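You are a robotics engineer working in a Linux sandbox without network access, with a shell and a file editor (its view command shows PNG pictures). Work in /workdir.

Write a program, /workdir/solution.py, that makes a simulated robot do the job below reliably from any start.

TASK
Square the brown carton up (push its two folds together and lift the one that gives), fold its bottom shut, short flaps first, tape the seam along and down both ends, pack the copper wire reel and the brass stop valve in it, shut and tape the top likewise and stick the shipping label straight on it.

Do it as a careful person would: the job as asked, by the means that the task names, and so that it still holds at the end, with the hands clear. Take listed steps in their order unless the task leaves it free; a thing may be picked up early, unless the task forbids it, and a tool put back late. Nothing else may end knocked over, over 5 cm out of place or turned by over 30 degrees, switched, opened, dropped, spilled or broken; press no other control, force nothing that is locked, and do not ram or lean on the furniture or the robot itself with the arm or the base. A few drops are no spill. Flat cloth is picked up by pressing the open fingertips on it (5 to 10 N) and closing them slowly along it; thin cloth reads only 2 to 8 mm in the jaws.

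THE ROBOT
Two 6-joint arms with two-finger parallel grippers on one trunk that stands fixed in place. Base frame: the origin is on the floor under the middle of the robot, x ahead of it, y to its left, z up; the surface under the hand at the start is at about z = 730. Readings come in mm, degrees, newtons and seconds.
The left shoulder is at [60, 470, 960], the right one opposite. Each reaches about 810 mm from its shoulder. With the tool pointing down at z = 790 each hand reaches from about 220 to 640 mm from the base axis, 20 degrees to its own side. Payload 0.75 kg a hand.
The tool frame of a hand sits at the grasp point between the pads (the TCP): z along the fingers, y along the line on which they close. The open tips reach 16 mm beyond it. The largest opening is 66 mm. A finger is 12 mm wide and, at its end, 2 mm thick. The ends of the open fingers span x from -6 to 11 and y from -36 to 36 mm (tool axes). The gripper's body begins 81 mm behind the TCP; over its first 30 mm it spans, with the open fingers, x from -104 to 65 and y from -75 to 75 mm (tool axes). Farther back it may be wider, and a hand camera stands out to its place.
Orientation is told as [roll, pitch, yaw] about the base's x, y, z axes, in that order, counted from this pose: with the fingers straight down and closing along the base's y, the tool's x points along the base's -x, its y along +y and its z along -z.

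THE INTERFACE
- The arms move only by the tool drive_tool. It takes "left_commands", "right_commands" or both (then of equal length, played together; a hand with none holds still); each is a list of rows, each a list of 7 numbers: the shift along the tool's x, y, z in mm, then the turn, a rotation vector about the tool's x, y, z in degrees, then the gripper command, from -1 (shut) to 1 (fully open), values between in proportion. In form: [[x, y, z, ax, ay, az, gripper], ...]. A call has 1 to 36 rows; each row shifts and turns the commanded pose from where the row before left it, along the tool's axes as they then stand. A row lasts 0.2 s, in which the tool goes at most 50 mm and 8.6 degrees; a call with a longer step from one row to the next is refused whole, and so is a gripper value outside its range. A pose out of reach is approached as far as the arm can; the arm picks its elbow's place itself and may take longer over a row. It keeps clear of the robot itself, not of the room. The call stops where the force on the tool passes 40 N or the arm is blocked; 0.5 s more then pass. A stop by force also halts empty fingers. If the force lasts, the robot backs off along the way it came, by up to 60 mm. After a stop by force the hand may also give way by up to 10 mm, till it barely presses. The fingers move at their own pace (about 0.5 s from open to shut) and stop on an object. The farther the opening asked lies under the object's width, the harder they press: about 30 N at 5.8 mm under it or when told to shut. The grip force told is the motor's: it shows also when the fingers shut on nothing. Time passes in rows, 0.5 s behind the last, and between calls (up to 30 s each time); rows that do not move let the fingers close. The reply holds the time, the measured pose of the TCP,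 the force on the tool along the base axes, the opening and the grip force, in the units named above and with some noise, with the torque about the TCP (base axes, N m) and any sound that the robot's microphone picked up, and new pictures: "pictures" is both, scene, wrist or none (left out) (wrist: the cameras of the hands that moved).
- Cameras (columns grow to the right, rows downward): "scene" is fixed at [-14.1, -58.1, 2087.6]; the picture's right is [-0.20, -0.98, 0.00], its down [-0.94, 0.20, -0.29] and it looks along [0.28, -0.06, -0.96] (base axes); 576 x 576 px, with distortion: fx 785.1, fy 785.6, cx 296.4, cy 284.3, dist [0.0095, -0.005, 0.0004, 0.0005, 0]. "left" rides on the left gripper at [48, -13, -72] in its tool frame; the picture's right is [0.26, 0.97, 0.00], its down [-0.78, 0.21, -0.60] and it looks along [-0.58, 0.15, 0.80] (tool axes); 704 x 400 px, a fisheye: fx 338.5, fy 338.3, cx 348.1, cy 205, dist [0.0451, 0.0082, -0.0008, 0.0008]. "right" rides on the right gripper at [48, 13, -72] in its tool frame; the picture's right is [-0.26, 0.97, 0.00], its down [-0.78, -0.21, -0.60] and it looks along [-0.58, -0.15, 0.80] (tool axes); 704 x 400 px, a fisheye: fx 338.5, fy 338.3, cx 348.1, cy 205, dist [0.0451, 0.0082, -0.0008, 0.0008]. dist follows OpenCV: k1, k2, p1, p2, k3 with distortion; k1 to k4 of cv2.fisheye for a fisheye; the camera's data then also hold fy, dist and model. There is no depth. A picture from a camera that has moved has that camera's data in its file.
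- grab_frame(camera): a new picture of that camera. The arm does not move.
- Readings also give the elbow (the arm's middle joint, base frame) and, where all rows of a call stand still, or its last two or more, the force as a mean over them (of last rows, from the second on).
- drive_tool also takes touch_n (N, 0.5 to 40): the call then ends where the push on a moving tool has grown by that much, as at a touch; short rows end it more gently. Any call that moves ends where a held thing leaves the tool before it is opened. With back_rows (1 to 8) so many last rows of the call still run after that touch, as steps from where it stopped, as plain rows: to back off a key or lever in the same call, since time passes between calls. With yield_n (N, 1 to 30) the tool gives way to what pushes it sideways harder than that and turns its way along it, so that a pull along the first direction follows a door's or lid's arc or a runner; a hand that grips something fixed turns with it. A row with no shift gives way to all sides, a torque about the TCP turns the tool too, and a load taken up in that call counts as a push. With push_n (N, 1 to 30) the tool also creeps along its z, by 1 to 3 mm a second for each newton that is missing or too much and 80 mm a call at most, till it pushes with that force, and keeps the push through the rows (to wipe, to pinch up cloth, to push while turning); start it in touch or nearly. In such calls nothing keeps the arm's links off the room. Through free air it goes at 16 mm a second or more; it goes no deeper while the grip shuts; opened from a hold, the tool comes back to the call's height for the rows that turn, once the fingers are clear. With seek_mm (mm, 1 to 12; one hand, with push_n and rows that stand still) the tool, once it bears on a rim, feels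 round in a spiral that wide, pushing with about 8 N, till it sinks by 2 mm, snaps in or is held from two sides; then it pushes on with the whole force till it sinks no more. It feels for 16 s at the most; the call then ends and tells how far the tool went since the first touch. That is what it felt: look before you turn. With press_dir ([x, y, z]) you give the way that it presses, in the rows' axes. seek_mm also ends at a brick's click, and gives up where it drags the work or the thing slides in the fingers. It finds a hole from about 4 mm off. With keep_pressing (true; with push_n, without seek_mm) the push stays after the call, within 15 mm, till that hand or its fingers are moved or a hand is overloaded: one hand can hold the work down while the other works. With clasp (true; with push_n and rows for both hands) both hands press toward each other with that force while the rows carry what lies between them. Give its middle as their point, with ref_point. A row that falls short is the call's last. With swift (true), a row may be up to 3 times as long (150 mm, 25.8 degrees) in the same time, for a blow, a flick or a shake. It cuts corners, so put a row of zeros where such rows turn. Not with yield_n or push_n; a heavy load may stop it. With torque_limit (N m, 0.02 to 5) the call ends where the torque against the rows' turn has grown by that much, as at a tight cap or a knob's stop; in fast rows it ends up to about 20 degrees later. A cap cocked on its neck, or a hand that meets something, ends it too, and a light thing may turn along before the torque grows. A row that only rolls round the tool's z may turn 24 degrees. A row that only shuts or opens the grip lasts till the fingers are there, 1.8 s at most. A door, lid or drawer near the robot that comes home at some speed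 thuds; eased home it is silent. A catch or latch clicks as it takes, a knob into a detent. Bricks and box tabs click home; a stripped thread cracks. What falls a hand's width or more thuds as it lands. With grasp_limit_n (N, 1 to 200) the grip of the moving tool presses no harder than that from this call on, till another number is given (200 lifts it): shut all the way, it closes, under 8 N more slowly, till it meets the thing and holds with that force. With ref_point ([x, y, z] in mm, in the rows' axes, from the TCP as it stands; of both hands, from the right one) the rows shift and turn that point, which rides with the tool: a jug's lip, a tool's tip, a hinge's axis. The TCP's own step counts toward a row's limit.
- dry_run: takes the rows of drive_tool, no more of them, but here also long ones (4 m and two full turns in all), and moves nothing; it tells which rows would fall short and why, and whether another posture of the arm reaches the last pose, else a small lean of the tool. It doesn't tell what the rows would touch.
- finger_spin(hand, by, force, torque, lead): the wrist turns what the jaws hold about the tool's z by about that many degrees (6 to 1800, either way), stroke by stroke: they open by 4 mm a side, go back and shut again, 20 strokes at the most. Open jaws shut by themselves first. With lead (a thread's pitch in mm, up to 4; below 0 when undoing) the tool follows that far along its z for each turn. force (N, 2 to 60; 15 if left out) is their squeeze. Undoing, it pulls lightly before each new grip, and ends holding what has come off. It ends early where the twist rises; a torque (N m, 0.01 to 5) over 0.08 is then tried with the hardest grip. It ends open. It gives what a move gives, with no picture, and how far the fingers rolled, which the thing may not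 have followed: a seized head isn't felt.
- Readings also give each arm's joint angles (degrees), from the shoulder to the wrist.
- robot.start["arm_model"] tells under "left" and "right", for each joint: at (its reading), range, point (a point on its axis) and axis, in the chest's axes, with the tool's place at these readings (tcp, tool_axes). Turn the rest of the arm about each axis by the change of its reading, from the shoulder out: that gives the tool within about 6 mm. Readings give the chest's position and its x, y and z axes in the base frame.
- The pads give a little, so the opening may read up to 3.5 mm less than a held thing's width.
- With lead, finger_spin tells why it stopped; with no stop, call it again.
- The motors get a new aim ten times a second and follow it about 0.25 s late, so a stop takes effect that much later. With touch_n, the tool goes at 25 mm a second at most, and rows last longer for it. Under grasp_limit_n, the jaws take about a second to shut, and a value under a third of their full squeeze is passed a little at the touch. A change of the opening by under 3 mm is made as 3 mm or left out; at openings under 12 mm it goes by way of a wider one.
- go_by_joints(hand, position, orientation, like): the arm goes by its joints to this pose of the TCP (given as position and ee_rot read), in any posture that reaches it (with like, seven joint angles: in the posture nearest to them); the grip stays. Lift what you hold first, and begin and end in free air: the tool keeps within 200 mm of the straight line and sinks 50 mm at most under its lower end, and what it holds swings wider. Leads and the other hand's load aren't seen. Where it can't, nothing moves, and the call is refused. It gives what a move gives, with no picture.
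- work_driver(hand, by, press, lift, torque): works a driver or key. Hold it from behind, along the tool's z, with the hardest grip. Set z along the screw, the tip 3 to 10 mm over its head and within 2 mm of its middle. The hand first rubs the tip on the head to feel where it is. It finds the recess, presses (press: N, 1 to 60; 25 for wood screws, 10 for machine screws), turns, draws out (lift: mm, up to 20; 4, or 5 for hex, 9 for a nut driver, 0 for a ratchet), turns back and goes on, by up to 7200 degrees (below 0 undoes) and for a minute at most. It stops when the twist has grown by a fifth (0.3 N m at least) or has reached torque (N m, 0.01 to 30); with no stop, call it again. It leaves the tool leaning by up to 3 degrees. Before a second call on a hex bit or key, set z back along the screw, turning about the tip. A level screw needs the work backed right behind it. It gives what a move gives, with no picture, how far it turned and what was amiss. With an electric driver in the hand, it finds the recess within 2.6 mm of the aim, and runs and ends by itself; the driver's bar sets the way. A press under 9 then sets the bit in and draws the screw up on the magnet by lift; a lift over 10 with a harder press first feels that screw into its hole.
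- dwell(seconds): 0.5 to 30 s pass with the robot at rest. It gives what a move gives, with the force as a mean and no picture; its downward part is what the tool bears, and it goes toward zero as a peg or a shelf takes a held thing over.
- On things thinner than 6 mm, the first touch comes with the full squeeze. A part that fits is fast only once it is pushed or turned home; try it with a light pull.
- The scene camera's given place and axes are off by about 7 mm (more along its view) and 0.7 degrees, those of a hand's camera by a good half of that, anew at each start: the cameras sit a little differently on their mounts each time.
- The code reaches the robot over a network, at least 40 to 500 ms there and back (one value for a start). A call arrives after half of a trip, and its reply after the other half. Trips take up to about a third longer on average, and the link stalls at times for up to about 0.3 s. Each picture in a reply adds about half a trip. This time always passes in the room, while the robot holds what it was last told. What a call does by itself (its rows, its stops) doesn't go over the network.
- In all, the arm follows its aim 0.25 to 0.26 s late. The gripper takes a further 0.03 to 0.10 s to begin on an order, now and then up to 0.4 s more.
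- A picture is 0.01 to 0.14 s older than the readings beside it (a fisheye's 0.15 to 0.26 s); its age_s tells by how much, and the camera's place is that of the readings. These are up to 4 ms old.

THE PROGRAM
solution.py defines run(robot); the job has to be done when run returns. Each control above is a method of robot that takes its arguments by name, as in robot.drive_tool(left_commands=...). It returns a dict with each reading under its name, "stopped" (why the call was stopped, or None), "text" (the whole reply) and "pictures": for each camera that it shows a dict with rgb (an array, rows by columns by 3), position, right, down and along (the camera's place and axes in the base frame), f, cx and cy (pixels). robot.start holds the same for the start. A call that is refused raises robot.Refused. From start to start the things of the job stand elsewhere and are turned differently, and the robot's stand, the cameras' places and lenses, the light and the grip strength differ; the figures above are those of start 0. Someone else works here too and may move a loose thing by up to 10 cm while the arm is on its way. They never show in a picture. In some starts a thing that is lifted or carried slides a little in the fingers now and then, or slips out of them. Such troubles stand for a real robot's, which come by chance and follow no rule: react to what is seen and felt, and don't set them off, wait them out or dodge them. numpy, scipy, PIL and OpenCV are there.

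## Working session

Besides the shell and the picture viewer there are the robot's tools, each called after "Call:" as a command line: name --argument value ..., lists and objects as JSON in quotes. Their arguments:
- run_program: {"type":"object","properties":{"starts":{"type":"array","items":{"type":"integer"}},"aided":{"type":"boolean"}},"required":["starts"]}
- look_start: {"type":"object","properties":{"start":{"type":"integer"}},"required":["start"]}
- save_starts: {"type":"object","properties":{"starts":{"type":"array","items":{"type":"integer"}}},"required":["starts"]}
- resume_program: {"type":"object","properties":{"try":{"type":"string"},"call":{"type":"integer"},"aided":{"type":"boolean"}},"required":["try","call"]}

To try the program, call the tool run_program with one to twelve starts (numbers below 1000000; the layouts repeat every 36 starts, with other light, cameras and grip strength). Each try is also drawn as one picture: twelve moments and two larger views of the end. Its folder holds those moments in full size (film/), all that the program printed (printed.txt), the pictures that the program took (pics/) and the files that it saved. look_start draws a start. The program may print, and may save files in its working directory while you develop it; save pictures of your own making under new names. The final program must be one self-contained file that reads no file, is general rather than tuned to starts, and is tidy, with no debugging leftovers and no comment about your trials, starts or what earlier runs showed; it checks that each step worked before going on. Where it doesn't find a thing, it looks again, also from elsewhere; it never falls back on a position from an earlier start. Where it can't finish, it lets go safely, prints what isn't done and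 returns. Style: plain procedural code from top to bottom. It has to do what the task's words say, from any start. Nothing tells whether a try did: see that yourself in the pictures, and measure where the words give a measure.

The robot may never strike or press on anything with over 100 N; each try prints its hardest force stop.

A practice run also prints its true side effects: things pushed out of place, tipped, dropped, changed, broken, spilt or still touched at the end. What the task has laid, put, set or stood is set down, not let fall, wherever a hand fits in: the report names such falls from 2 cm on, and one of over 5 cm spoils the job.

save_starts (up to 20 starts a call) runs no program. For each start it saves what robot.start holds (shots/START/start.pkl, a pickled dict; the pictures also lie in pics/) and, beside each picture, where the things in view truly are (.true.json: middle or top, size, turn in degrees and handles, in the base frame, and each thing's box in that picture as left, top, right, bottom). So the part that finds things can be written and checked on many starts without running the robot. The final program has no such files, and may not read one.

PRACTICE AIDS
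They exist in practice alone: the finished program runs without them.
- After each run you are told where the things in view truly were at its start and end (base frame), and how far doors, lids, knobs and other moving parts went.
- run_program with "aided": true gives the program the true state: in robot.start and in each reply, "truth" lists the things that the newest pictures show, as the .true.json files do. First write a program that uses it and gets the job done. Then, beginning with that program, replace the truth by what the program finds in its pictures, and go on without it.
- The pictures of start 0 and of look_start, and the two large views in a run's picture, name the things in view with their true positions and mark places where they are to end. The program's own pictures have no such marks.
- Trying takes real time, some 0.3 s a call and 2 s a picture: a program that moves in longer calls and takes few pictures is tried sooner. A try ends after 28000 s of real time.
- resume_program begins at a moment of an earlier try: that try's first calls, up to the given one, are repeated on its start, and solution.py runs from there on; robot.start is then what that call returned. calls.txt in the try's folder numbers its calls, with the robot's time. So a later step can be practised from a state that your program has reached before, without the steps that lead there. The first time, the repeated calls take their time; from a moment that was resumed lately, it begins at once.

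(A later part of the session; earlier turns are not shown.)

```bash
cd /workdir && cat kin.py lib1.py lib2.py
```

```text
SIDE={'left':1,'right':-1}
def shoulder(h): return np.array([60.,470.*SIDE[h],960.])
LO=np.array([-175,-104,2,-175,-105,-175.]);HI=np.array([175,70,178,175,126,175.])
def chain(h,q,ext=None):
    """joint points, axes, tcp, R for six joint angles (deg)"""
    s=-SIDE[h]; p=shoulder(h); R=np.eye(3); pts=[];axs=[]
    for k,(off,ax) in enumerate([((0,0,0),(0,0,s)),((0,0,0),(0,1,0)),((60,0,300),(0,1,0)),((0,0,200),(0,0,s)),((0,0,100),(0,1,0)),((0,0,0),(0,0,s))]):
        p=p+R@np.array(off,float); a=np.array(ax,float); pts.append(p); axs.append(R@a); R=R@rot(a,q[k])
    return np.array(pts),np.array(axs),p+R@np.array([0,0,200.]),R
def fk(h,q):
    _,_,p,R=chain(h,q); return p,R
def jac(h,q):
    pts,axs,p,R=chain(h,q); return np.vstack([np.cross(axs,p-pts).T/1000,axs.T])
def ik(h,p,R,near=None,flip=None):
    s=-SIDE[h]; w=p-200*R[:,2]-shoulder(h); az=np.arctan2(w[1],w[0]); r=np.hypot(w[0],w[1]); d=np.linalg.norm(w); L1=np.hypot(60,300); L2=300
    if d>L1+L2-0.5 or d<60: return None
    a=np.arccos((L1*L1+d*d-L2*L2)/(2*L1*d)); b=np.arccos((L1*L1+L2*L2-d*d)/(2*L1*L2)); off=np.arctan2(60,300)
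    q2=np.arctan2(r,w[2])-a-off; q3=np.pi-b+off
    M=(rot((0,0,1),np.degrees(az))@rot((0,1,0),np.degrees(q2+q3))).T@R
    q5=np.arccos(np.clip(M[2,2],-1,1)); q4=np.arctan2(M[1,2],M[0,2]); q6=np.arctan2(M[2,1],-M[2,0])
    A=np.degrees([s*az,q2,q3,s*q4,q5,s*q6]); B=A.copy(); B[3]=(A[3]+360)%360-180; B[4]=-A[4]; B[5]=(A[5]+360)%360-180
    if flip is not None: return B if flip else A
    if near is None: return A
    return min((A,B),key=lambda q:np.abs(q-near).sum())
def joints(r,h): return np.array(r[h+'_joint angles'])[[0,1,3,4,5,6]]
import numpy as np, pickle
from scipy.spatial.transform import Rotation as Rot
np.set_printoptions(precision=0,suppress=True,linewidth=160)
R0=np.diag([-1.,1,-1]); HANDS=('left','right'); X,Y,Z=np.eye(3); TABLE=730.
def rpy(r,p,y): return Rot.from_euler('xyz',[r,p,y],degrees=True).as_matrix()@R0
def eul(R): return Rot.from_matrix(R@R0).as_euler('xyz',degrees=True)
def rot(axis,deg):
    a=np.asarray(axis,float);a=a/np.linalg.norm(a);t=np.radians(deg);K=np.array([[0,-a[2],a[1]],[a[2],0,-a[0]],[-a[1],a[0],0]])
    return np.eye(3)+np.sin(t)*K+(1-np.cos(t))*K@K
def unit(v): v=np.asarray(v,float); return v/np.linalg.norm(v)
def sin(d): return np.sin(np.radians(d))
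def cos(d): return np.cos(np.radians(d))
def frame(z,x=None,y=None):
    z=unit(z)
    if x is not None: y=unit(np.cross(z,x)); x=np.cross(y,z)
    else: x=unit(np.cross(y,z)); y=np.cross(z,x)
    return np.column_stack([x,y,z])
S={'log':[],'truth':{}}; CMD={}; GRIP={}; AIM={}; LEAD={}
OFF={'left':np.array([-0.22,-0.23,-0.02,1.09,0.2,1.45]),'right':np.array([-0.5,-0.35,0.19,0.85,0.54,-2.23])}
STIFF=np.array([1.2,4.2,3.8,.7,1.3,.19]); AT={}; PUSH={h:np.zeros(3) for h in HANDS}; LOAD={}
def droop(h,q):
    """how far the joints sag under the arm's weight, and their dead band"""
    pts,axs,p,R=chain(h,q); c=pts[4]+R@[-15,0,80]
    g=np.einsum('ij,ij->i',np.cross(c-pts+.7*(pts[4]-pts)*(np.arange(6)<3)[:,None]+.8*(pts[2]-pts)*(np.arange(6)<2)[:,None],-Z),axs)/1000
    return g*[0,1.22,.8,5.5,4,0],np.array([.14,.27+.57*abs(g[1]),.43,.22,.18,.2])
def take(r,what=None):
    if 'left_position' in r: S['r']=r
    for t in r.get('truth') or []: S['truth'][t['name'].replace('brown carton ','')]=dict(t,t=r.get('time_s'))
    S['log'].append(dict({k:v for k,v in r.items() if k not in('pictures','arm_model')},cmd=dict(CMD),aim=dict(AIM),push=dict(PUSH),grip=dict(GRIP),lead=dict(LEAD),load=dict(LOAD),what=what,v=2,pics={k:{a:b for a,b in v.items() if a!='rgb'} for k,v in (r.get('pictures') or {}).items()}))
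    return r
def save(): pickle.dump(S['log'],open('log.pkl','wb'))
def readpose(h): return np.array(S['r'][h+'_position']), rpy(*S['r'][h+'_ee_rot'])
def qnow(h):
    q=joints(S['r'],h); p=ik(h,*readpose(h),q)
    return (p if p is not None and np.abs(p-q).max()<.5 else q)+OFF[h]
def pose(h): return fk(h,qnow(h))
def aim(h): return fk(h,AIM[h])
def force(h): return np.array(S['r'][h+'_force'])
def sync(h): AIM[h]=qnow(h); CMD[h]=fk(h,AIM[h]-OFF[h]-droop(h,AIM[h])[0]); LEAD[h]=np.zeros(6); PUSH[h]=np.zeros(3)
def begin(robot):
    S['robot']=robot; take(robot.start)
    for h in HANDS: sync(h); GRIP[h]=float(np.clip(robot.start[h+'_gripper_width']/33-1,-1,1)) if robot.start[h+'_gripper_force']<3 else -1.
    if robot.start['time_s']>0:
        import glob
        for f in sorted(glob.glob('/workdir/runs/*/log.pkl'))[::-1]:
            for r in pickle.load(open(f,'rb'))[1:][::-1]:
                if r.get('time_s') and 0<=robot.start['time_s']-r['time_s']<8 and all(np.abs(np.array(r[h+'_position'])-robot.start[h+'_position']).max()<1.5 for h in HANDS) and r.get('aim'):
                    CMD.update(r['cmd']);AIM.update(r['aim']);PUSH.update(r.get('push',{}));GRIP.update(r.get('grip',{}));LEAD.update(r.get('lead',{}));LOAD.update(r.get('load',{}));say('resumed from',f)
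                    if 'out of reach' in r['text'] or 'v' not in r:
                        for h in HANDS: anchor(h)
                    return
        say('NO MATCH')
    for h in HANDS: anchor(h)
def anchor(h):
    sync(h); p,R=CMD[h]
    take(S['robot'].go_by_joints(hand=h,position=list(map(float,p)),orientation=list(map(float,eul(R))),like=list(S['r'][h+'_joint angles']))); say('anchor',h,pose(h)[0]-aim(h)[0])
def line(a,b,n):
    rv=Rot.from_matrix(a[1].T@b[1]).as_rotvec()
    return [(a[0]+(b[0]-a[0])*k/n, a[1]@Rot.from_rotvec(rv*k/n).as_matrix()) for k in range(1,n+1)]
def nrows(a,b,step,turn):
    return int(max(1,np.ceil(np.linalg.norm(b[0]-a[0])/step),np.ceil(np.degrees(Rot.from_matrix(a[1].T@b[1]).magnitude())/turn)))
def play(Q,tag='',lead=True,F=None,**kw):
    """Q: hand -> list of true joint vectors, one per row"""
    pics=kw.pop('pictures',None); N=len(next(iter(Q.values())))
    for k in range(0,N,36):
        args=dict(kw)
        for h in Q:
            rows=[]
            for j,q in enumerate(Q[h][k:k+36]):
                if F: PUSH[h]=F[h][k+j]
                w=np.r_[PUSH[h],np.cross(fk(h,q)[1]@AT.get(h,[2,0,16])/1000,PUSH[h])]
                if h in LOAD: w=w+np.r_[LOAD[h][0]*Z,np.cross(fk(h,q)[1]@LOAD[h][1]/1000,LOAD[h][0]*Z)]
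                sag,band=droop(h,q)
                if lead: LEAD[h]=np.clip(LEAD[h]+2*(q-AIM[h]),-band,band)
                AIM[h]=q; a=CMD[h]; b=fk(h,q+LEAD[h]-OFF[h]-sag+jac(h,q).T@w/STIFF)
                d=a[1].T@(b[0]-a[0]); w=Rot.from_matrix(a[1].T@b[1]).as_rotvec(degrees=True)
                d*=min(1,49.5/max(np.linalg.norm(d),1e-9)); w*=min(1,8.5/max(np.linalg.norm(w),1e-9))
                CMD[h]=(a[0]+a[1]@d,a[1]@Rot.from_rotvec(w,degrees=True).as_matrix())
                rows.append([*map(float,d),*map(float,w),float(GRIP[h])])
            args[h+'_commands']=rows
        if pics and k+36>=N: args['pictures']=pics
        r=take(S['robot'].drive_tool(**args),(tag,kw))
        if 'out of reach' in r['text']: say('  !!',[l for l in r['text'].splitlines() if 'out of reach' in l][0][:200]); raise RuntimeError('reach')
        if r['stopped']:
            for h in Q: sync(h)
            S['log'][-1].update(cmd=dict(CMD),aim=dict(AIM))
            break
    S['calls']=S.get('calls',0)
    if not S.get('quiet'): say(f"#{len(S['log'])-1} {r['time_s']} {tag}",*[f"|{h[0]} {fk(h,Q[h][-1])[0]} e{pose(h)[0]-fk(h,Q[h][-1])[0]} f{np.array2string(felt(h,AT.get(h,(2,0,16))),precision=1)} w{r[h+'_gripper_width']:.0f}" for h in Q],(r["stopped"] or "")[:70],r.get('heard',''),state())
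    return r
def say(*a): print(*a,file=open('say.txt','a'))
def go(left=None,right=None,step=30,turn=6,grip=None,still=0,**kw):
    ways={h:([w] if isinstance(w,tuple) else w) for h,w in(('left',left),('right',right)) if w is not None}
    m=max([len(w) for w in ways.values()] or [1])
    for h,g in (grip or {}).items(): GRIP[h]=g; ways.setdefault(h,[aim(h)]*m)
    P={h:[aim(h)] for h in ways}; F={h:[PUSH[h]] for h in ways}
    for i in range(m):
        n=max(nrows(P[h][-1],(np.array(ways[h][i][0],float),ways[h][i][1]),step,turn) for h in ways)
        f={h:np.array(ways[h][i][2] if len(ways[h][i])>2 else np.zeros(3),float) for h in ways}
        n=max(n,*[int(np.ceil(np.linalg.norm(f[h]-F[h][-1])/3)) for h in ways])
        for h in ways: P[h]+=line(P[h][-1],(np.array(ways[h][i][0],float),ways[h][i][1]),n); F[h]+=list(np.linspace(F[h][-1],f[h],n+1)[1:])
    Q={}
    for h in ways:
        q=AIM[h];Q[h]=[]
        for p in P[h][1:]+[P[h][-1]]*still:
            q2=ik(h,*p,q)
            if q2 is None or (q2<LO).any() or (q2>HI).any() or np.abs(q2-q).max()>60: raise RuntimeError(f'unreachable {h} {p[0]} {eul(p[1])} {q2} from {q}')
            q=q2;Q[h].append(q)
    return play(Q,F={h:F[h][1:]+F[h][-1:]*still for h in F},**kw)
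def goj(left=None,right=None,grip=None,flip=False,**kw):
    G={h:(ik(h,np.array(w[0],float),w[1],flip=flip) if isinstance(w,tuple) else np.array(w,float)) for h,w in(('left',left),('right',right)) if w is not None}
    for h,g in (grip or {}).items(): GRIP[h]=g
    n=2
    while True:
        Q={h:[AIM[h]+(G[h]-AIM[h])*k/n for k in range(n+1)] for h in G};P={h:[fk(h,q) for q in Q[h]] for h in G}
        if all(nrows(a,b,42,7.5)==1 for h in G for a,b in zip(P[h],P[h][1:])): break
        n+=1+n//8
    return play({h:Q[h][1:] for h in Q},**kw)
def snap(*cams):
    for c in cams or ('scene',): r=take(S['robot'].grab_frame(camera=c))
    return r
def T(n): return S['truth'][n]
def state():
    out=[]
    for t in S['log'][-1].get('truth') or []:
        n=t['name'].replace('brown carton ','')
        if 'now' in t:
            if ('flap' in n and abs(t['now'])>=2 or n=='left wall') and abs(t['now']-90)>1.5: out.append(f"{''.join(w[0] for w in n.split()[:2])}={t['now']:.0f}")
        elif n in S.get('watch',['brown carton']): out.append(f"{n[-4:]}{np.array(t.get('centre',t.get('top')))}y{t['yaw']:.0f}t{t.get('tilt')}")
    return ' '.join(sorted(out))
def tip(p,R): return (p-16*R[:,2],R)
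def shift(h,d): p,R=aim(h); return (p+np.array(d,float),R)
def run(robot):
    begin(robot)
    try: main(robot)
    except RuntimeError as e: say('ERROR',e); snap('scene')
    finally: save()
def felt(h,at=(2,0,16)):
    """force on the tool at a point of it, from how far the joints yield"""
    q=qnow(h); p,R=fk(h,q); sag,band=droop(h,q); J=jac(h,q); tau=STIFF*(q-OFF[h]-ik(h,*CMD[h],q)-sag)
    lever=lambda v:J[:3]+np.cross(J[3:].T,R@v/1000).T
    if h in LOAD: tau=tau+lever(LOAD[h][1]).T@Z*LOAD[h][0]
    w=1/(STIFF*(band+.15)); A=lever(np.array(at,float)).T*w[:,None]
    return np.linalg.solve(A.T@A+np.eye(3)/400,A.T@(tau*w))
def box():
    """centre of the walls, long direction (front wall's), short direction, from truth"""
    snap('scene'); f=np.array(T('brown carton')['centre']); b=np.array(T('back wall')['centre']); a=T('brown carton')['yaw']
    e=np.array([cos(a),sin(a),0]); return (f+b)/2,e,unit((b-f)*[1,1,0])
def stick(p,az,el,roll=0):
    """tip at p, pointing toward azimuth az, el below the level; roll 0 = D405 up"""
    z=np.array([cos(el)*cos(az),cos(el)*sin(az),-sin(el)]); x=-np.array([sin(el)*cos(az),sin(el)*sin(az),cos(el)])
    R=frame(z,x=x)@rot(Z,roll); return (np.array(p,float)-R@[2,0,16],R)
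def azim(v): return np.degrees(np.arctan2(v[1],v[0]))
def dirn(a): return np.array([cos(a),sin(a),0])
def hinge(name):
    """hinge point and inward direction of a flap, from truth"""
    t=T(name); O=(np.array(T('brown carton')['centre'])+T('back wall')['centre'])/2
    u=unit(np.cross(t['axis'],Z)); p=np.array(t['pivot'],float)
    return p,(u if u@(O-p)>0 else -u)
def hook(H,u,ph,r,el,off=0,F=(0,0),side=1):
    """back of the shut fingers on a flap that stands at ph; the tool points out of the box"""
    d=cos(ph)*Z+sin(ph)*u; n=sin(ph)*Z-cos(ph)*u
    R=frame(-cos(el)*u-sin(el)*Z,x=side*np.cross(Z,u)); a=el-20; fl=-cos(a)*u-sin(a)*Z
    if ph<90-a: p=H+76*d+2*n+(76-r)*fl+off*(cos(a)*Z-sin(a)*u)
    else: p=H+r*d+(2+off)*n
    return (p+2*(-sin(el)*u+cos(el)*Z)-R@[2,0,16],R,-F[0]*Z+F[1]*u)
def straddle(H,u,depth,inner,w,side=1,F=0,el=90):
    """jaws across a wall, opened w, the inner fingertip at inner from the wall's middle and depth under the hinge"""
    R=frame(-cos(el)*u-sin(el)*Z,x=side*np.cross(Z,u)); y=sin(el)*u-cos(el)*Z
    return (H+inner*u-depth*Z-w/2*y-R@[2,0,16],R,-F*Z)
def jaws(w): return float(np.clip(w/33-1,-1,1))
def longs(O,e,th,r,off,f=0,el=30):
    out=[];l=np.cross(Z,e);H=O*[1,1,0]+907*Z
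    for sg in(1,-1):
        d=cos(th)*Z-sin(th)*sg*l; n=sin(th)*Z+cos(th)*sg*l
        out.append((*stick(H+sg*77*l+r*d+(2+off)*n,azim(e)-90*sg,el),-f*n))
    return out
```

```bash
cd /workdir && cat col.py gunlib.py fliplib.py mk.sh last.sh fake.py
```

```text
def block(x0,x1,y0,y1,z0,z1,pitch=22):
    g=[np.linspace(a,b,int(np.ceil((b-a)/pitch))+1) for a,b in((x0,x1),(y0,y1),(z0,z1))]
    P=np.stack(np.meshgrid(*g),-1).reshape(-1,3)
    return P[((P==[x0,y0,z0])|(P==[x1,y1,z1])).any(1)]
BODY={h:np.vstack([block(-25,25,-76,76,-99,-73),block(44,65,13*-SIDE[h]-14,13*-SIDE[h]+14,-94,-72),block(-113,-60,-27,27,-138,-93),block(-60,-25,-20,20,-133,-85),block(-34,34,-34,34,-160,-100,34)]) for h in HANDS}
FINGER=np.array([[x,y,z] for z,x0,x1,t in((16,-3,8,2),(4,-7,12,6),(-10,-13,16,11),(-24,-18,21,16),(-38,-23,26,22),(-52,-28,30,27),(-66,-22,22,27)) for x in(x0,(x0+x1)/2,x1) for y in(0,t)],float)
WORLD={}; CARRIED={}
def outline(h,q,g=None,fingers=True):
    """points of hand and arm, and their radii"""
    pts,_,p,R=chain(h,q); f=FINGER+[0,16.5+16.5*(GRIP[h] if g is None else g),0]
    P=np.vstack([BODY[h]]+[f,f*[1,-1,1]]*fingers+([CARRIED[h]] if h in CARRIED else []))@R.T+p
    A=np.vstack([np.linspace(pts[1],pts[2],7)[1:],np.linspace(pts[2],pts[4],9),[p-170*R[:,2]]])
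    return np.vstack([P,A]),np.r_[np.zeros(len(P)),np.full(len(A),40.)]
def solid(centre,size,yaw=0,R=None): return (np.array(centre,float),rot(Z,yaw) if R is None else R,np.array(size,float)/2)
def gaps(P,r,boxes):
    out={}
    for n,(c,R,half) in boxes.items():
        d=np.abs((P-c)@R)-half; out[n]=(np.linalg.norm(np.maximum(d,0),axis=1)+np.minimum(d.max(1),0)-r).min()
    return out
def other(h): return HANDS[h=='left']
def arm_boxes(h,q):
    pts,_,p,R=chain(h,q); out={'fingers':solid(p+R@[0,0,-28],(56,90,90),R=R),'rail':solid(p+R@[20,0,-86],(90,152,28),R=R),'camera':solid(p+R@[-45,0,-115],(140,60,55),R=R),'wrist':solid(p+R@[0,0,-165],(76,76,130),R=R)}
    for n,a,b in(('forearm',pts[2],pts[4]),('upper arm',pts[1],pts[2])): out[n]=solid((a+b)/2,(70,70,np.linalg.norm(b-a)+60),R=frame(b-a,x=np.cross(b-a,Z)+1e-6))
    return out
def clearance(h,q,boxes=None,**kw): return min(gaps(*outline(h,q,**kw),WORLD if boxes is None else boxes).values())
def within(q): return q is not None and (q>LO).all() and (q<HI).all()
def joint_line(h,a,b,step=42,turn=7.5):
    n=1
    while True:
        Q=list(np.linspace(a,b,n+1)); P=[fk(h,q) for q in Q]
        if all(nrows(u,v,step,turn)==1 for u,v in zip(P,P[1:])): return Q[1:]
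        n+=1+n//8
def route(h,a,b,boxes,margin=30):
    """joint rows from a to b that keep clear of the boxes"""
    ends=[(outline(h,q)[0],clearance(h,q,boxes)) for q in(a,b)]
    def free(u,v):
        for q in np.linspace(u,v,int(np.abs(v-u).max()/4)+2):
            P,r=outline(h,q)
            if min(gaps(P,r,boxes).values())<min(margin,*[c-3+.15*np.linalg.norm(P-E,axis=1).max() for E,c in ends]): return False
        return True
    def around(q):
        p,R=fk(h,q); s=unit((shoulder(h)-p)*[1,1,0])
        C=[ik(h,p+d*k,R,q) for k in(50,100,160,230) for d in(Z,-R[:,2],unit(Z+s),s)]
        return [q]+[c for c in C if within(c) and np.abs(c-q).max()<70 and free(q,c)][:8]
    ways=[[a,b]]
    if not free(a,b):
        A,B=around(a),around(b); cost=lambda w:sum(np.abs((v-u)*[2,2,2,1,1,.5]).max() for u,v in zip(w,w[1:]))
        ways=[[a,u,v,b] for u in A for v in B]
        mids=[np.r_[q1,q2,q3,(a[3:]+b[3:])/2] for q1 in((a[0]+b[0])/2,(a[0]+b[0])/2-25) for q2,q3 in((-10,80),(-35,100))]
        ways=sorted(ways,key=cost)+sorted(([a,u,m,v,b] for u in A[:5] for v in B[:5] for m in mids),key=cost)
        ways=(w for w in ways if all(free(u,v) for u,v in zip(w[1:-2],w[2:-1])))
    for w in ways: return [q for u,v in zip(w,w[1:]) if np.abs(u-v).max()>1e-6 for q in joint_line(h,u,v)] or [b]
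    raise RuntimeError(f'no free way for the {h} hand')
def travel(left=None,right=None,grip=None,flip=False,**kw):
    G={h:(ik(h,np.array(w[0],float),w[1],flip=flip) if isinstance(w,tuple) else np.array(w,float)) for h,w in(('left',left),('right',right)) if w is not None}
    for h in G:
        if not within(G[h]): raise RuntimeError(f'out of reach for the {h} hand {G[h]}')
        g=gaps(*outline(h,G[h]),WORLD); n=min(g,key=g.get)
        if g[n]<8: say('  tight',h,n,round(g[n]))
    GRIP.update(grip or {})
    if len(G)==2:
        Q={h:route(h,AIM[h],G[h],WORLD) for h in G}; n=max(map(len,Q.values())); Q={h:Q[h]+Q[h][-1:]*(n-len(Q[h])) for h in Q}
        d=[clearance('left',a,arm_boxes('right',b)) for a,b in zip(Q['left'],Q['right'])]
        if min(d)>min(40,d[0]-3,d[-1]-3): return play(Q,F={h:[np.zeros(3)]*n for h in Q},**kw)
    for h in sorted(G,key=lambda h:-clearance(h,G[h],arm_boxes(other(h),AIM[other(h)]))):
        Q=route(h,AIM[h],G[h],{**WORLD,**arm_boxes(other(h),AIM[other(h)])}); r=play({h:Q},F={h:[np.zeros(3)]*len(Q)},**kw)
    return r
def world():
    WORLD.clear(); WORLD['table']=solid((600,0,630),(900,3000,200)); WORLD['beam']=solid((0,0,770),(350,1400,112)); WORLD.update({h+' base':solid((60,470*SIDE[h],850),(190,190,100)) for h in HANDS})
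    for n,t in S['truth'].items():
        if n in('label feeder','copper wire reel','brass stop valve','red tape gun') and not(n=='red tape gun' and 'right' in CARRIED): WORLD[n]=solid(t['centre'],t['size'],t['yaw'])
def tube(O,e,top=983): WORLD['carton']=solid([O[0],O[1],(730+top)/2],(250,158,top-730),azim(e))
def held(piv,ga=-48,sgn=1,gc=-3):
    """axes (a,b,c) and origin of the gun in the tool frame"""
    a=np.array([-sgn*cos(piv),0,sin(piv)]); b=-sgn*Y; G=np.column_stack([a,b,np.cross(b,a)])
    return G,np.array([2,0,8])-G@[ga,17,gc]
ROLLER=np.array([141,50,-1.])
def gunpose(hold,p,t,lean):
    """tool pose that puts the roller's middle at p, to roll along t, the handle leading by lean"""
    a=-cos(lean)*Z-sin(lean)*t; b=cos(lean)*t-sin(lean)*Z; R=np.column_stack([a,b,np.cross(b,a)])@hold[0].T
    return (p-R@(hold[1]+hold[0]@ROLLER),R)
def gunstate():
    t=T('red tape gun'); p,R=pose('right'); c=R.T@(t['centre']-p); h=R.T@(t['handles'][0]-p); d=c-h
    return f"      gun t{t['tilt']} {t['foot_top_z']} tool: c{c} h{h} piv {np.degrees(np.arctan2(d[2],-d[0])):.1f} turn {np.degrees(np.arctan2(d[1],np.hypot(d[0],d[2])))-10.2:.1f} w{S['r']['right_gripper_width']} M{S['r']['right_ft_torque']}"
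def about(P,c,axis,deg,d=0): M=rot(axis,deg); return (c+M@(P[0]-c)+d,M@P[1])
def taper(top,t,hold):
    h='right'; l=np.cross(t,Z); AT[h]=hold[1]+hold[0]@ROLLER
    W=lambda s,z,lean,ft=0,fz=0,y=0:(*gunpose(hold,top+s*t+z*Z+y*l,t,lean),ft*t-fz*Z)
    def do(*ways,**k):
        S['quiet']=1;r=go(right=[W(*w) for w in ways],step=k.pop('step',5),turn=k.pop('turn',3),pictures=k.pop('pictures','scene'),**k);p,R=pose(h);d=p+R@AT[h]-top;S['quiet']=0
        say(f"#{len(S['log'])-1}",ways[-1],'at',np.array([d@t,d@l,d[2]]),'F',force(h),gunstate().split('piv')[1].split('M')[0],r.get('heard',''),(r['stopped'] or '')[:30],state())
    return do
def clasp(C,e,th,el,w=60,f=0,off=0,sense=1):
    """both hands on the long walls at C; their fingertip line is turned by th about the cross axis"""
    l=np.cross(Z,e); out=[]
    for h,sg in(('left',1),('right',-1)):
        down=rot(l,sense*th)@Z; z=-sg*l*cos(el)-down*sin(el); x=down*cos(el)-sg*l*sin(el)
        R=frame(z,x=x); out.append((C+sg*(79+off)*l-R@[2.5+5.5*np.clip(el/5,-1,1),0,16],R,-sg*f*l))
    return out
def look(h,cam,at,up=Z):
    """tool pose whose camera at cam looks at the point"""
    s=SIDE[h]; C=np.column_stack([[.26*s,.97,0],[-.78,.21*s,-.6],[-.58,.15*s,.8]]); u,_,v=np.linalg.svd(C); C=u@v
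    z=unit(np.array(at,float)-cam); R=frame(z,x=np.cross(up,z))@C.T
    return (np.array(cam,float)-R@[48,-13*s,-72],R)
def lathe(C,e,th,el,f=0,off=0,ell=None):
    return clasp(C,e,180,-(15 if ell is None else ell),f=f,off=off,sense=-1)[0],clasp(C,e,th,-el,f=f,off=off,sense=-1)[1]
def both(W,**k): return go([w[0] for w in W],[w[1] for w in W],**k)
def boxpose():
    snap('scene'); P={n:np.array(T(n)['centre']) for n in('brown carton','back wall','left wall','right wall') if T(n)['t']==S['log'][-1].get('time_s',T(n)['t'])}
    return (T('brown carton')['centre']+np.array(T('back wall')['centre']))/2
cat lib1.py kin.py "$@" > solution.py
R=$(ls -d runs/* | tail -1); echo $R; cat $R/say.txt | cut -c1-${1:-230}
"""python3 fake.py START | RUN CALLINDEX : plays solution.py on an ideal robot, to catch errors"""
import sys,os,pickle,json,numpy as np
ns={};exec(open('/workdir/solution.py').read(),ns)
from scipy.spatial.transform import Rotation as Rot
if len(sys.argv)==2:
    st=pickle.load(open(f'/workdir/shots/{sys.argv[1]}/start.pkl','rb'));from truths import truth
    t=truth(int(sys.argv[1]));st['truth']=list(t.values()) if isinstance(t,dict) else t
else:
    L=pickle.load(open(f'/workdir/runs/{sys.argv[1]}/log.pkl','rb'));k=int(sys.argv[2]);st=dict(L[k]);tr={}
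    for r in L[:k+1 if k>=0 else None]:
        for t in r.get('truth') or []: tr[t['name']]=t
    j=k
    while 'left_position' not in L[j]: j-=1
    st=dict(L[j]);st['truth']=list(tr.values());st['pictures']={}
class Fake:
    start=st
    def __init__(s):
        s.r=dict(st);s.p={h:(st['cmd'][h] if st.get('cmd') else (np.array(st[h+'_position']),ns['rpy'](*st[h+'_ee_rot']))) for h in('left','right')}
    def drive_tool(s,**a):
        for h in s.p:
            for row in a.get(h+'_commands',[]):
                p,R=s.p[h];s.p[h]=(p+R@row[:3],R@Rot.from_rotvec(row[3:6],degrees=True).as_matrix())
                q=ns['ik'](h,*s.p[h],ns['joints'](s.r,h))
                if q is not None: s.r[h+'_joint angles']=[q[0],q[1],0,*q[2:]]
                s.r[h+'_position']=list(s.p[h][0]);s.r[h+'_ee_rot']=list(ns['eul'](s.p[h][1]));s.r[h+'_gripper_width']=33+33*row[6]
        s.r['time_s']=round(s.r['time_s']+.5+.2*len(a.get('left_commands') or a.get('right_commands')),1);s.r['stopped']=None;s.r['text']=''
        return dict(s.r)
    def grab_frame(s,**a): return dict(s.r)
    def go_by_joints(s,hand,position,orientation,like=None): s.p[hand]=(np.array(position),ns['rpy'](*orientation));return dict(s.r)
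    def dwell(s,**a): return dict(s.r)
os.makedirs('/tmp/fake',exist_ok=True);os.chdir('/tmp/fake');open('say.txt','w')
ns['run'](Fake());L=open('say.txt').read().splitlines();print('FAKE',len(L),'lines; last:',*[l[:200] for l in L[-2:]],sep='\n')
```

```bash
cd /workdir && for f in e12 e17 e21 e23 e24 e25; do echo "#### $f"; cat $f.py; done
```

```text
#### e12
def main(robot):
    t=T('brown carton'); a=t['yaw']; u=np.array([cos(a),sin(a),0]); v=np.cross(Z,u)
    c=np.array([*t['centre'][:2],TABLE]); A=c-110*u+7*Z; C=c+260*u+9.5*Z
    def hands(M,e,n,gap,bl,br):
        RL=frame(cos(bl)*e-sin(bl)*n,x=-sin(bl)*e-cos(bl)*n);RR=frame(-cos(br)*e-sin(br)*n,x=sin(br)*e-cos(br)*n)
        return (M-e*gap/2-RL@[-3,0,16],RL),(M+e*gap/2-RR@[-3,0,16],RR)
    diag=lambda th:np.sqrt(220**2+150**2+2*220*150*cos(th))
    def report():
        pl,Rl=pose('left');pr,Rr=pose('right');d=np.linalg.norm(pl+Rl@[-3,0,16]-pr-Rr@[-3,0,16]);say(f'      gap {d:.1f} diag {diag(T("left wall")["now"]):.1f} th {T("left wall")["now"]}')
    M=(A+C)/2-6*v
    goj(*hands(M+130*Z,u,Z,390,65,65),grip={'left':0.2,'right':0.2},pictures='both')
    go(*hands(M+25*Z,u,Z,388,65,65),step=20)
    go(*hands(M,u,Z,384,65,65),step=6)
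    go(*hands(M,u,Z,350,65,65),step=4,lead=False)
    def path(rows,**kw):
        W=[]
        for th,od,el,h,roll,bl,br,dx in rows:
            Rr=rot(-u,roll); e=cos(el)*u+sin(el)*Z; n=Rr@(cos(el)*Z-sin(el)*u)
            W.append(hands(M+h*Z+dx*X,e,n,diag(th)-2*od,bl,br))
        go([w[0] for w in W],[w[1] for w in W],**kw);report()
    path([(2,27,0,0,0,65,65,0)],step=4,lead=False)
    path([(10,27,4,14,0,65,65,0),(20,26,9,28,0,65,65,0)],step=4,lead=False)
    path([(40,22,16,50,0,65,65,0),(60,16,24,68,0,60,65,0)],step=8,pictures='both')
    path([(70,14,15,100,0,45,55,-20),(75,13,0,150,0,30,35,-50)],step=12,turn=4,pictures='both')
    path([(75,13,0,170,45,25,25,-70),(75,13,0,150,90,20,20,-80)],step=12,turn=4,pictures='both')
    path([(75,13,0,126,90,20,20,-80),(100,11,0,126,90,20,20,-80)],step=8,pictures='both')
    for th in (110,120,130):
        path([(th,10,0,126,90,20,20,-80)],step=6,still=3)
    for th in (115,100,90):
        path([(th,6,0,119,90,20,20,-80)],step=6,still=2)
    path([(70,0,0,119,90,20,20,-80)],step=6,still=3,pictures='both')
    for i in range(2): take(robot.dwell(seconds=10));say(state())
#### e17
def main(robot):
    GRIP['left']=GRIP['right']=.2
    def hands(M,e,n,gap,bl,br):
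        RL=frame(cos(bl)*e-sin(bl)*n,x=-sin(bl)*e-cos(bl)*n);RR=frame(-cos(br)*e-sin(br)*n,x=sin(br)*e-cos(br)*n)
        return (M-e*gap/2-RL@[-3,0,16],RL),(M+e*gap/2-RR@[-3,0,16],RR)
    diag=lambda th:np.sqrt(220**2+150**2+2*220*150*cos(th))
    def report():
        pl,Rl=pose('left');pr,Rr=pose('right');a=pl+Rl@[-3,0,16];b=pr+Rr@[-3,0,16];O=(np.array(T('brown carton')['centre'])+T('back wall')['centre'])/2
        say(f'      gap {np.linalg.norm(a-b):.1f} diag {diag(T("left wall")["now"]):.1f} th {T("left wall")["now"]} box-mid {O-(a+b)/2}')
    def path(rows,**kw):
        W=[]
        for th,od,x,y,h,roll,yaw,bl,br in rows:
            e=dirn(yaw); n=rot(-e,roll)@Z
            W.append(hands(np.array([x,y,738.+h]),e,n,diag(th)-2*od,bl,br))
        go([w[0] for w in W],[w[1] for w in W],pictures='scene',**kw);report()
    path([(100,8,400,-55,180,0,-90,20,20),(135,8,390,-55,200,0,-90,15,15)],step=10,turn=4)
    path([(135,22,390,-55,235,0,-90,15,15)],step=8,turn=4)
    path([(135,22,390,-55,235,45,-90,10,10)],step=12,turn=5)
    path([(135,22,390,-55,235,90,-90,5,5)],step=12,turn=5)
    take(robot.dwell(seconds=8));snap('scene');report()
    path([(135,22,400,-70,170,90,-127,-20,5)],step=12,turn=5)
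    path([(135,22,400,-70,121,90,-127,-20,5)],step=6,turn=5)
    for th in (130,110,90,70):
        path([(th,0,400,-70,119,90,-127,-20,5)],step=8)
    path([(50,0,400,-70,119,90,-127,-20,5)],step=10)
    O,e,s=box(); say(O,azim(e),azim(s))
#### e21
def main(robot):
    O,e,s=box(); world(); tube(O,e); h='right'
    def hook(H,u,ph,r,el,off=0,F=(0,0)):
        d=cos(ph)*Z+sin(ph)*u; n=sin(ph)*Z-cos(ph)*u
        z=-cos(el)*u-sin(el)*Z; x=np.cross(Z,u); x=x if x[1]<0 else -x
        R=frame(z,x=x); a=el-20; fl=-cos(a)*u-sin(a)*Z
        if ph<90-a: p=H+76*d+2*n+(76-r)*fl+off*(cos(a)*Z-sin(a)*u)
        else: p=H+r*d+(2+off)*n
        p=p+2*(-sin(el)*u+cos(el)*Z)
        return (p-R@[2,0,16],R,-F[0]*Z+F[1]*u)
    def step(*a,**k):
        go(right=hook(H,u,*a,**k),step=5,turn=4,still=2,pictures='scene',tag=str(a))
    H,u=hinge('left bottom flap')
    go(left=shift("left",[0,30,60]),right=shift("right",[0,-40,40]))
    travel(left=(np.array([330,250,1000.]),rpy(0,0,0)))
    travel(right=hook(H,u,0,58,50,65)[:2],grip={"right":-1})
    step(0,58,50,8)
    step(0,58,50,0,(3,1))
    step(10,58,50,0,(4,2))
    step(20,58,50,0,(5,2))
    step(35,58,55,0,(6,2))
    step(50,58,65,0,(6,2))
    step(70,58,72,0,(7,1))
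    step(90,58,75,0,(8,0))
    take(robot.dwell(seconds=2));say(force(h))
    for ph in (80,70,60,50,40): step(ph,58,75,0)
    for ph in (60,80,100,115,125): step(ph,45,78,0,(10,-2*(ph>100)))
    for ph in (110,90,80,70,60,50): step(ph,45,75,0)
#### e23
def main(robot):
    O,e,s=box(); world(); tube(O,e); h='right'
    go(right=shift(h,[-20,0,90]))
    H,u=hinge('right bottom flap')
    def step(*a,**k):
        go(right=hook(H,u,*a,side=-1),step=8,turn=4,pictures='scene',tag=str(a))
    travel(right=hook(H,u,0,58,55,65,side=-1)[:2])
    step(0,58,55,8)
    go(right=[hook(H,u,*a,side=-1) for a in[(0,58,55,0,(3,1)),(15,58,55,0,(5,1)),(30,58,55,0,(6,1)),(50,58,65,0,(6,1)),(70,52,75,0,(7,0)),(90,45,85,0,(8,0))]],step=6,pictures='scene')
    for ph in(110,125,135): step(ph,40,90,0,(10,0))
    go(right=[hook(H,u,ph,40,90,side=-1) for ph in(110,90,70)]+[hook(H,u,70,40,90,100,side=-1)],step=15,pictures='scene')
    O,e,s=box(); tube(O,e)
    if e[0]<0: e=-e
    l=np.cross(Z,e); a=azim(e); H=O*[1,1,0]+907*Z
    def longs(th,r,off,f=0):
        out=[]
        for sg in(1,-1):
            d=cos(th)*Z-sin(th)*sg*l; n=sin(th)*Z+cos(th)*sg*l
            out.append((*stick(H+sg*77*l+r*d+(2+off)*n,a-90*sg,30),-f*n))
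        return out
    travel(*[w[:2] for w in longs(0,58,40)],grip={'left':0,'right':0})
    go(*longs(0,58,6),step=8,pictures='both')
    for th,f in((10,2),(20,3),(30,4),(45,5),(60,6),(75,7),(90,8),(90,11)):
        go(*longs(th,58,0,f),step=5,pictures='both' if f>10 else 'scene')
    for th in(75,55,40):
        go(*longs(th,58,0),step=8,pictures='scene')
    go(*longs(40,58,50),pictures='both')
#### e24
def main(robot):
    O,e,s=box(); world(); tube(O,e); h='right'
    H,u=hinge('right bottom flap')
    go(right=straddle(H,u,-40,52,66,-1),grip={h:1},pictures='scene')
    go(right=straddle(H,u,22,50,66,-1,8),step=8,pictures='scene')
    for w in(40,30,22,16):
        go(right=straddle(H,u,25,w-2,w,-1,8),grip={h:jaws(w)},step=4,still=3,pictures='scene'); say(S['r']['right_gripper_force'])
        take(robot.dwell(seconds=3)); snap('scene'); say(state())
        go(right=straddle(H,u,22,50,66,-1,4),grip={h:1},step=8); go(right=straddle(H,u,-25,52,66,-1),step=10,still=3,pictures='scene')
        if T('right bottom flap')['now']>86: break
        go(right=straddle(H,u,22,50,66,-1,8),step=8)
    go(right=straddle(H,u,-125,52,66,-1))
    O,e,s=box(); tube(O,e)
    if e[0]<0: e=-e
    travel(*[w[:2] for w in longs(O,e,0,58,40)],grip={'left':0,'right':0})
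    go(*longs(O,e,0,58,6),step=8,pictures='both')
    for th,f in((10,2),(20,3),(30,4),(45,5),(60,6),(75,7),(90,8),(90,11)):
        go(*longs(O,e,th,58,0,f),step=5,pictures='both' if f>10 else 'scene')
        if T('front bottom flap')['now']<th-20: return
    for th in(75,55,40):
        go(*longs(O,e,th,58,0),step=8,pictures='scene')
    go(*longs(O,e,40,58,50),pictures='both')
#### e25
def main(robot):
    O,e,s=box(); world(); tube(O,e,960); h='right'
    if e[0]<0: e=-e
    t=-e; l=np.cross(Z,e)
    g=T('red tape gun'); o=np.array(g['centre']); a=dirn(g['yaw']); b=np.cross(a,Z); hold=held(0,-38,1,-3)
    R=np.column_stack([a,b,Z])@hold[0].T; P=(o-R@hold[1],R)
    top=O*[1,1,0]+909*Z
    travel(right=(P[0]+90*Z,R),left=stick(top+60*t-28*l+75*Z,azim(-l),30),grip={h:.3,'left':-1})
    go(right=(P[0]+25*Z,R));go(right=P,step=8,pictures='wrist')
    go(grip={h:-1},still=4,pictures='wrist');say(gunstate())
    N=o+141*a+60*b-29*Z
    LOAD[h]=(2.,np.array([0,0,8.]))
    go(right=[about(P,N,a,k) for k in(10,20,30,40,55)],turn=4,pictures='wrist');say(gunstate())
    LOAD[h]=(4.3,hold[1]+hold[0]@[20,8,-3])
    go(right=[about(P,N,a,65,30*Z),about(P,N,a,90,120*Z)],step=15,turn=4,pictures='wrist');say(gunstate())
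    W=lambda s,z,lean,F=np.zeros(3):(*gunpose(hold,top+s*t+z*Z,t,lean),F)
    p,R=W(-170,20,15)[:2]
    go(right=[(np.array([430,-340,1000.]),W(0,0,60)[1]),(p*[1,0,1]-250*Y,R),(p,R)],step=25,pictures='both');say(gunstate())
    for ph,f in((50,0),(65,4),(80,8),(90,14)):
        go(left=(*stick(top+60*t-(77-64*sin(ph))*l+(64*cos(ph)+5)*Z,azim(-l),30),-f*Z),step=8,pictures='scene')
    go(right=W(-150,-55,15),step=10,pictures='both');say(gunstate())
```

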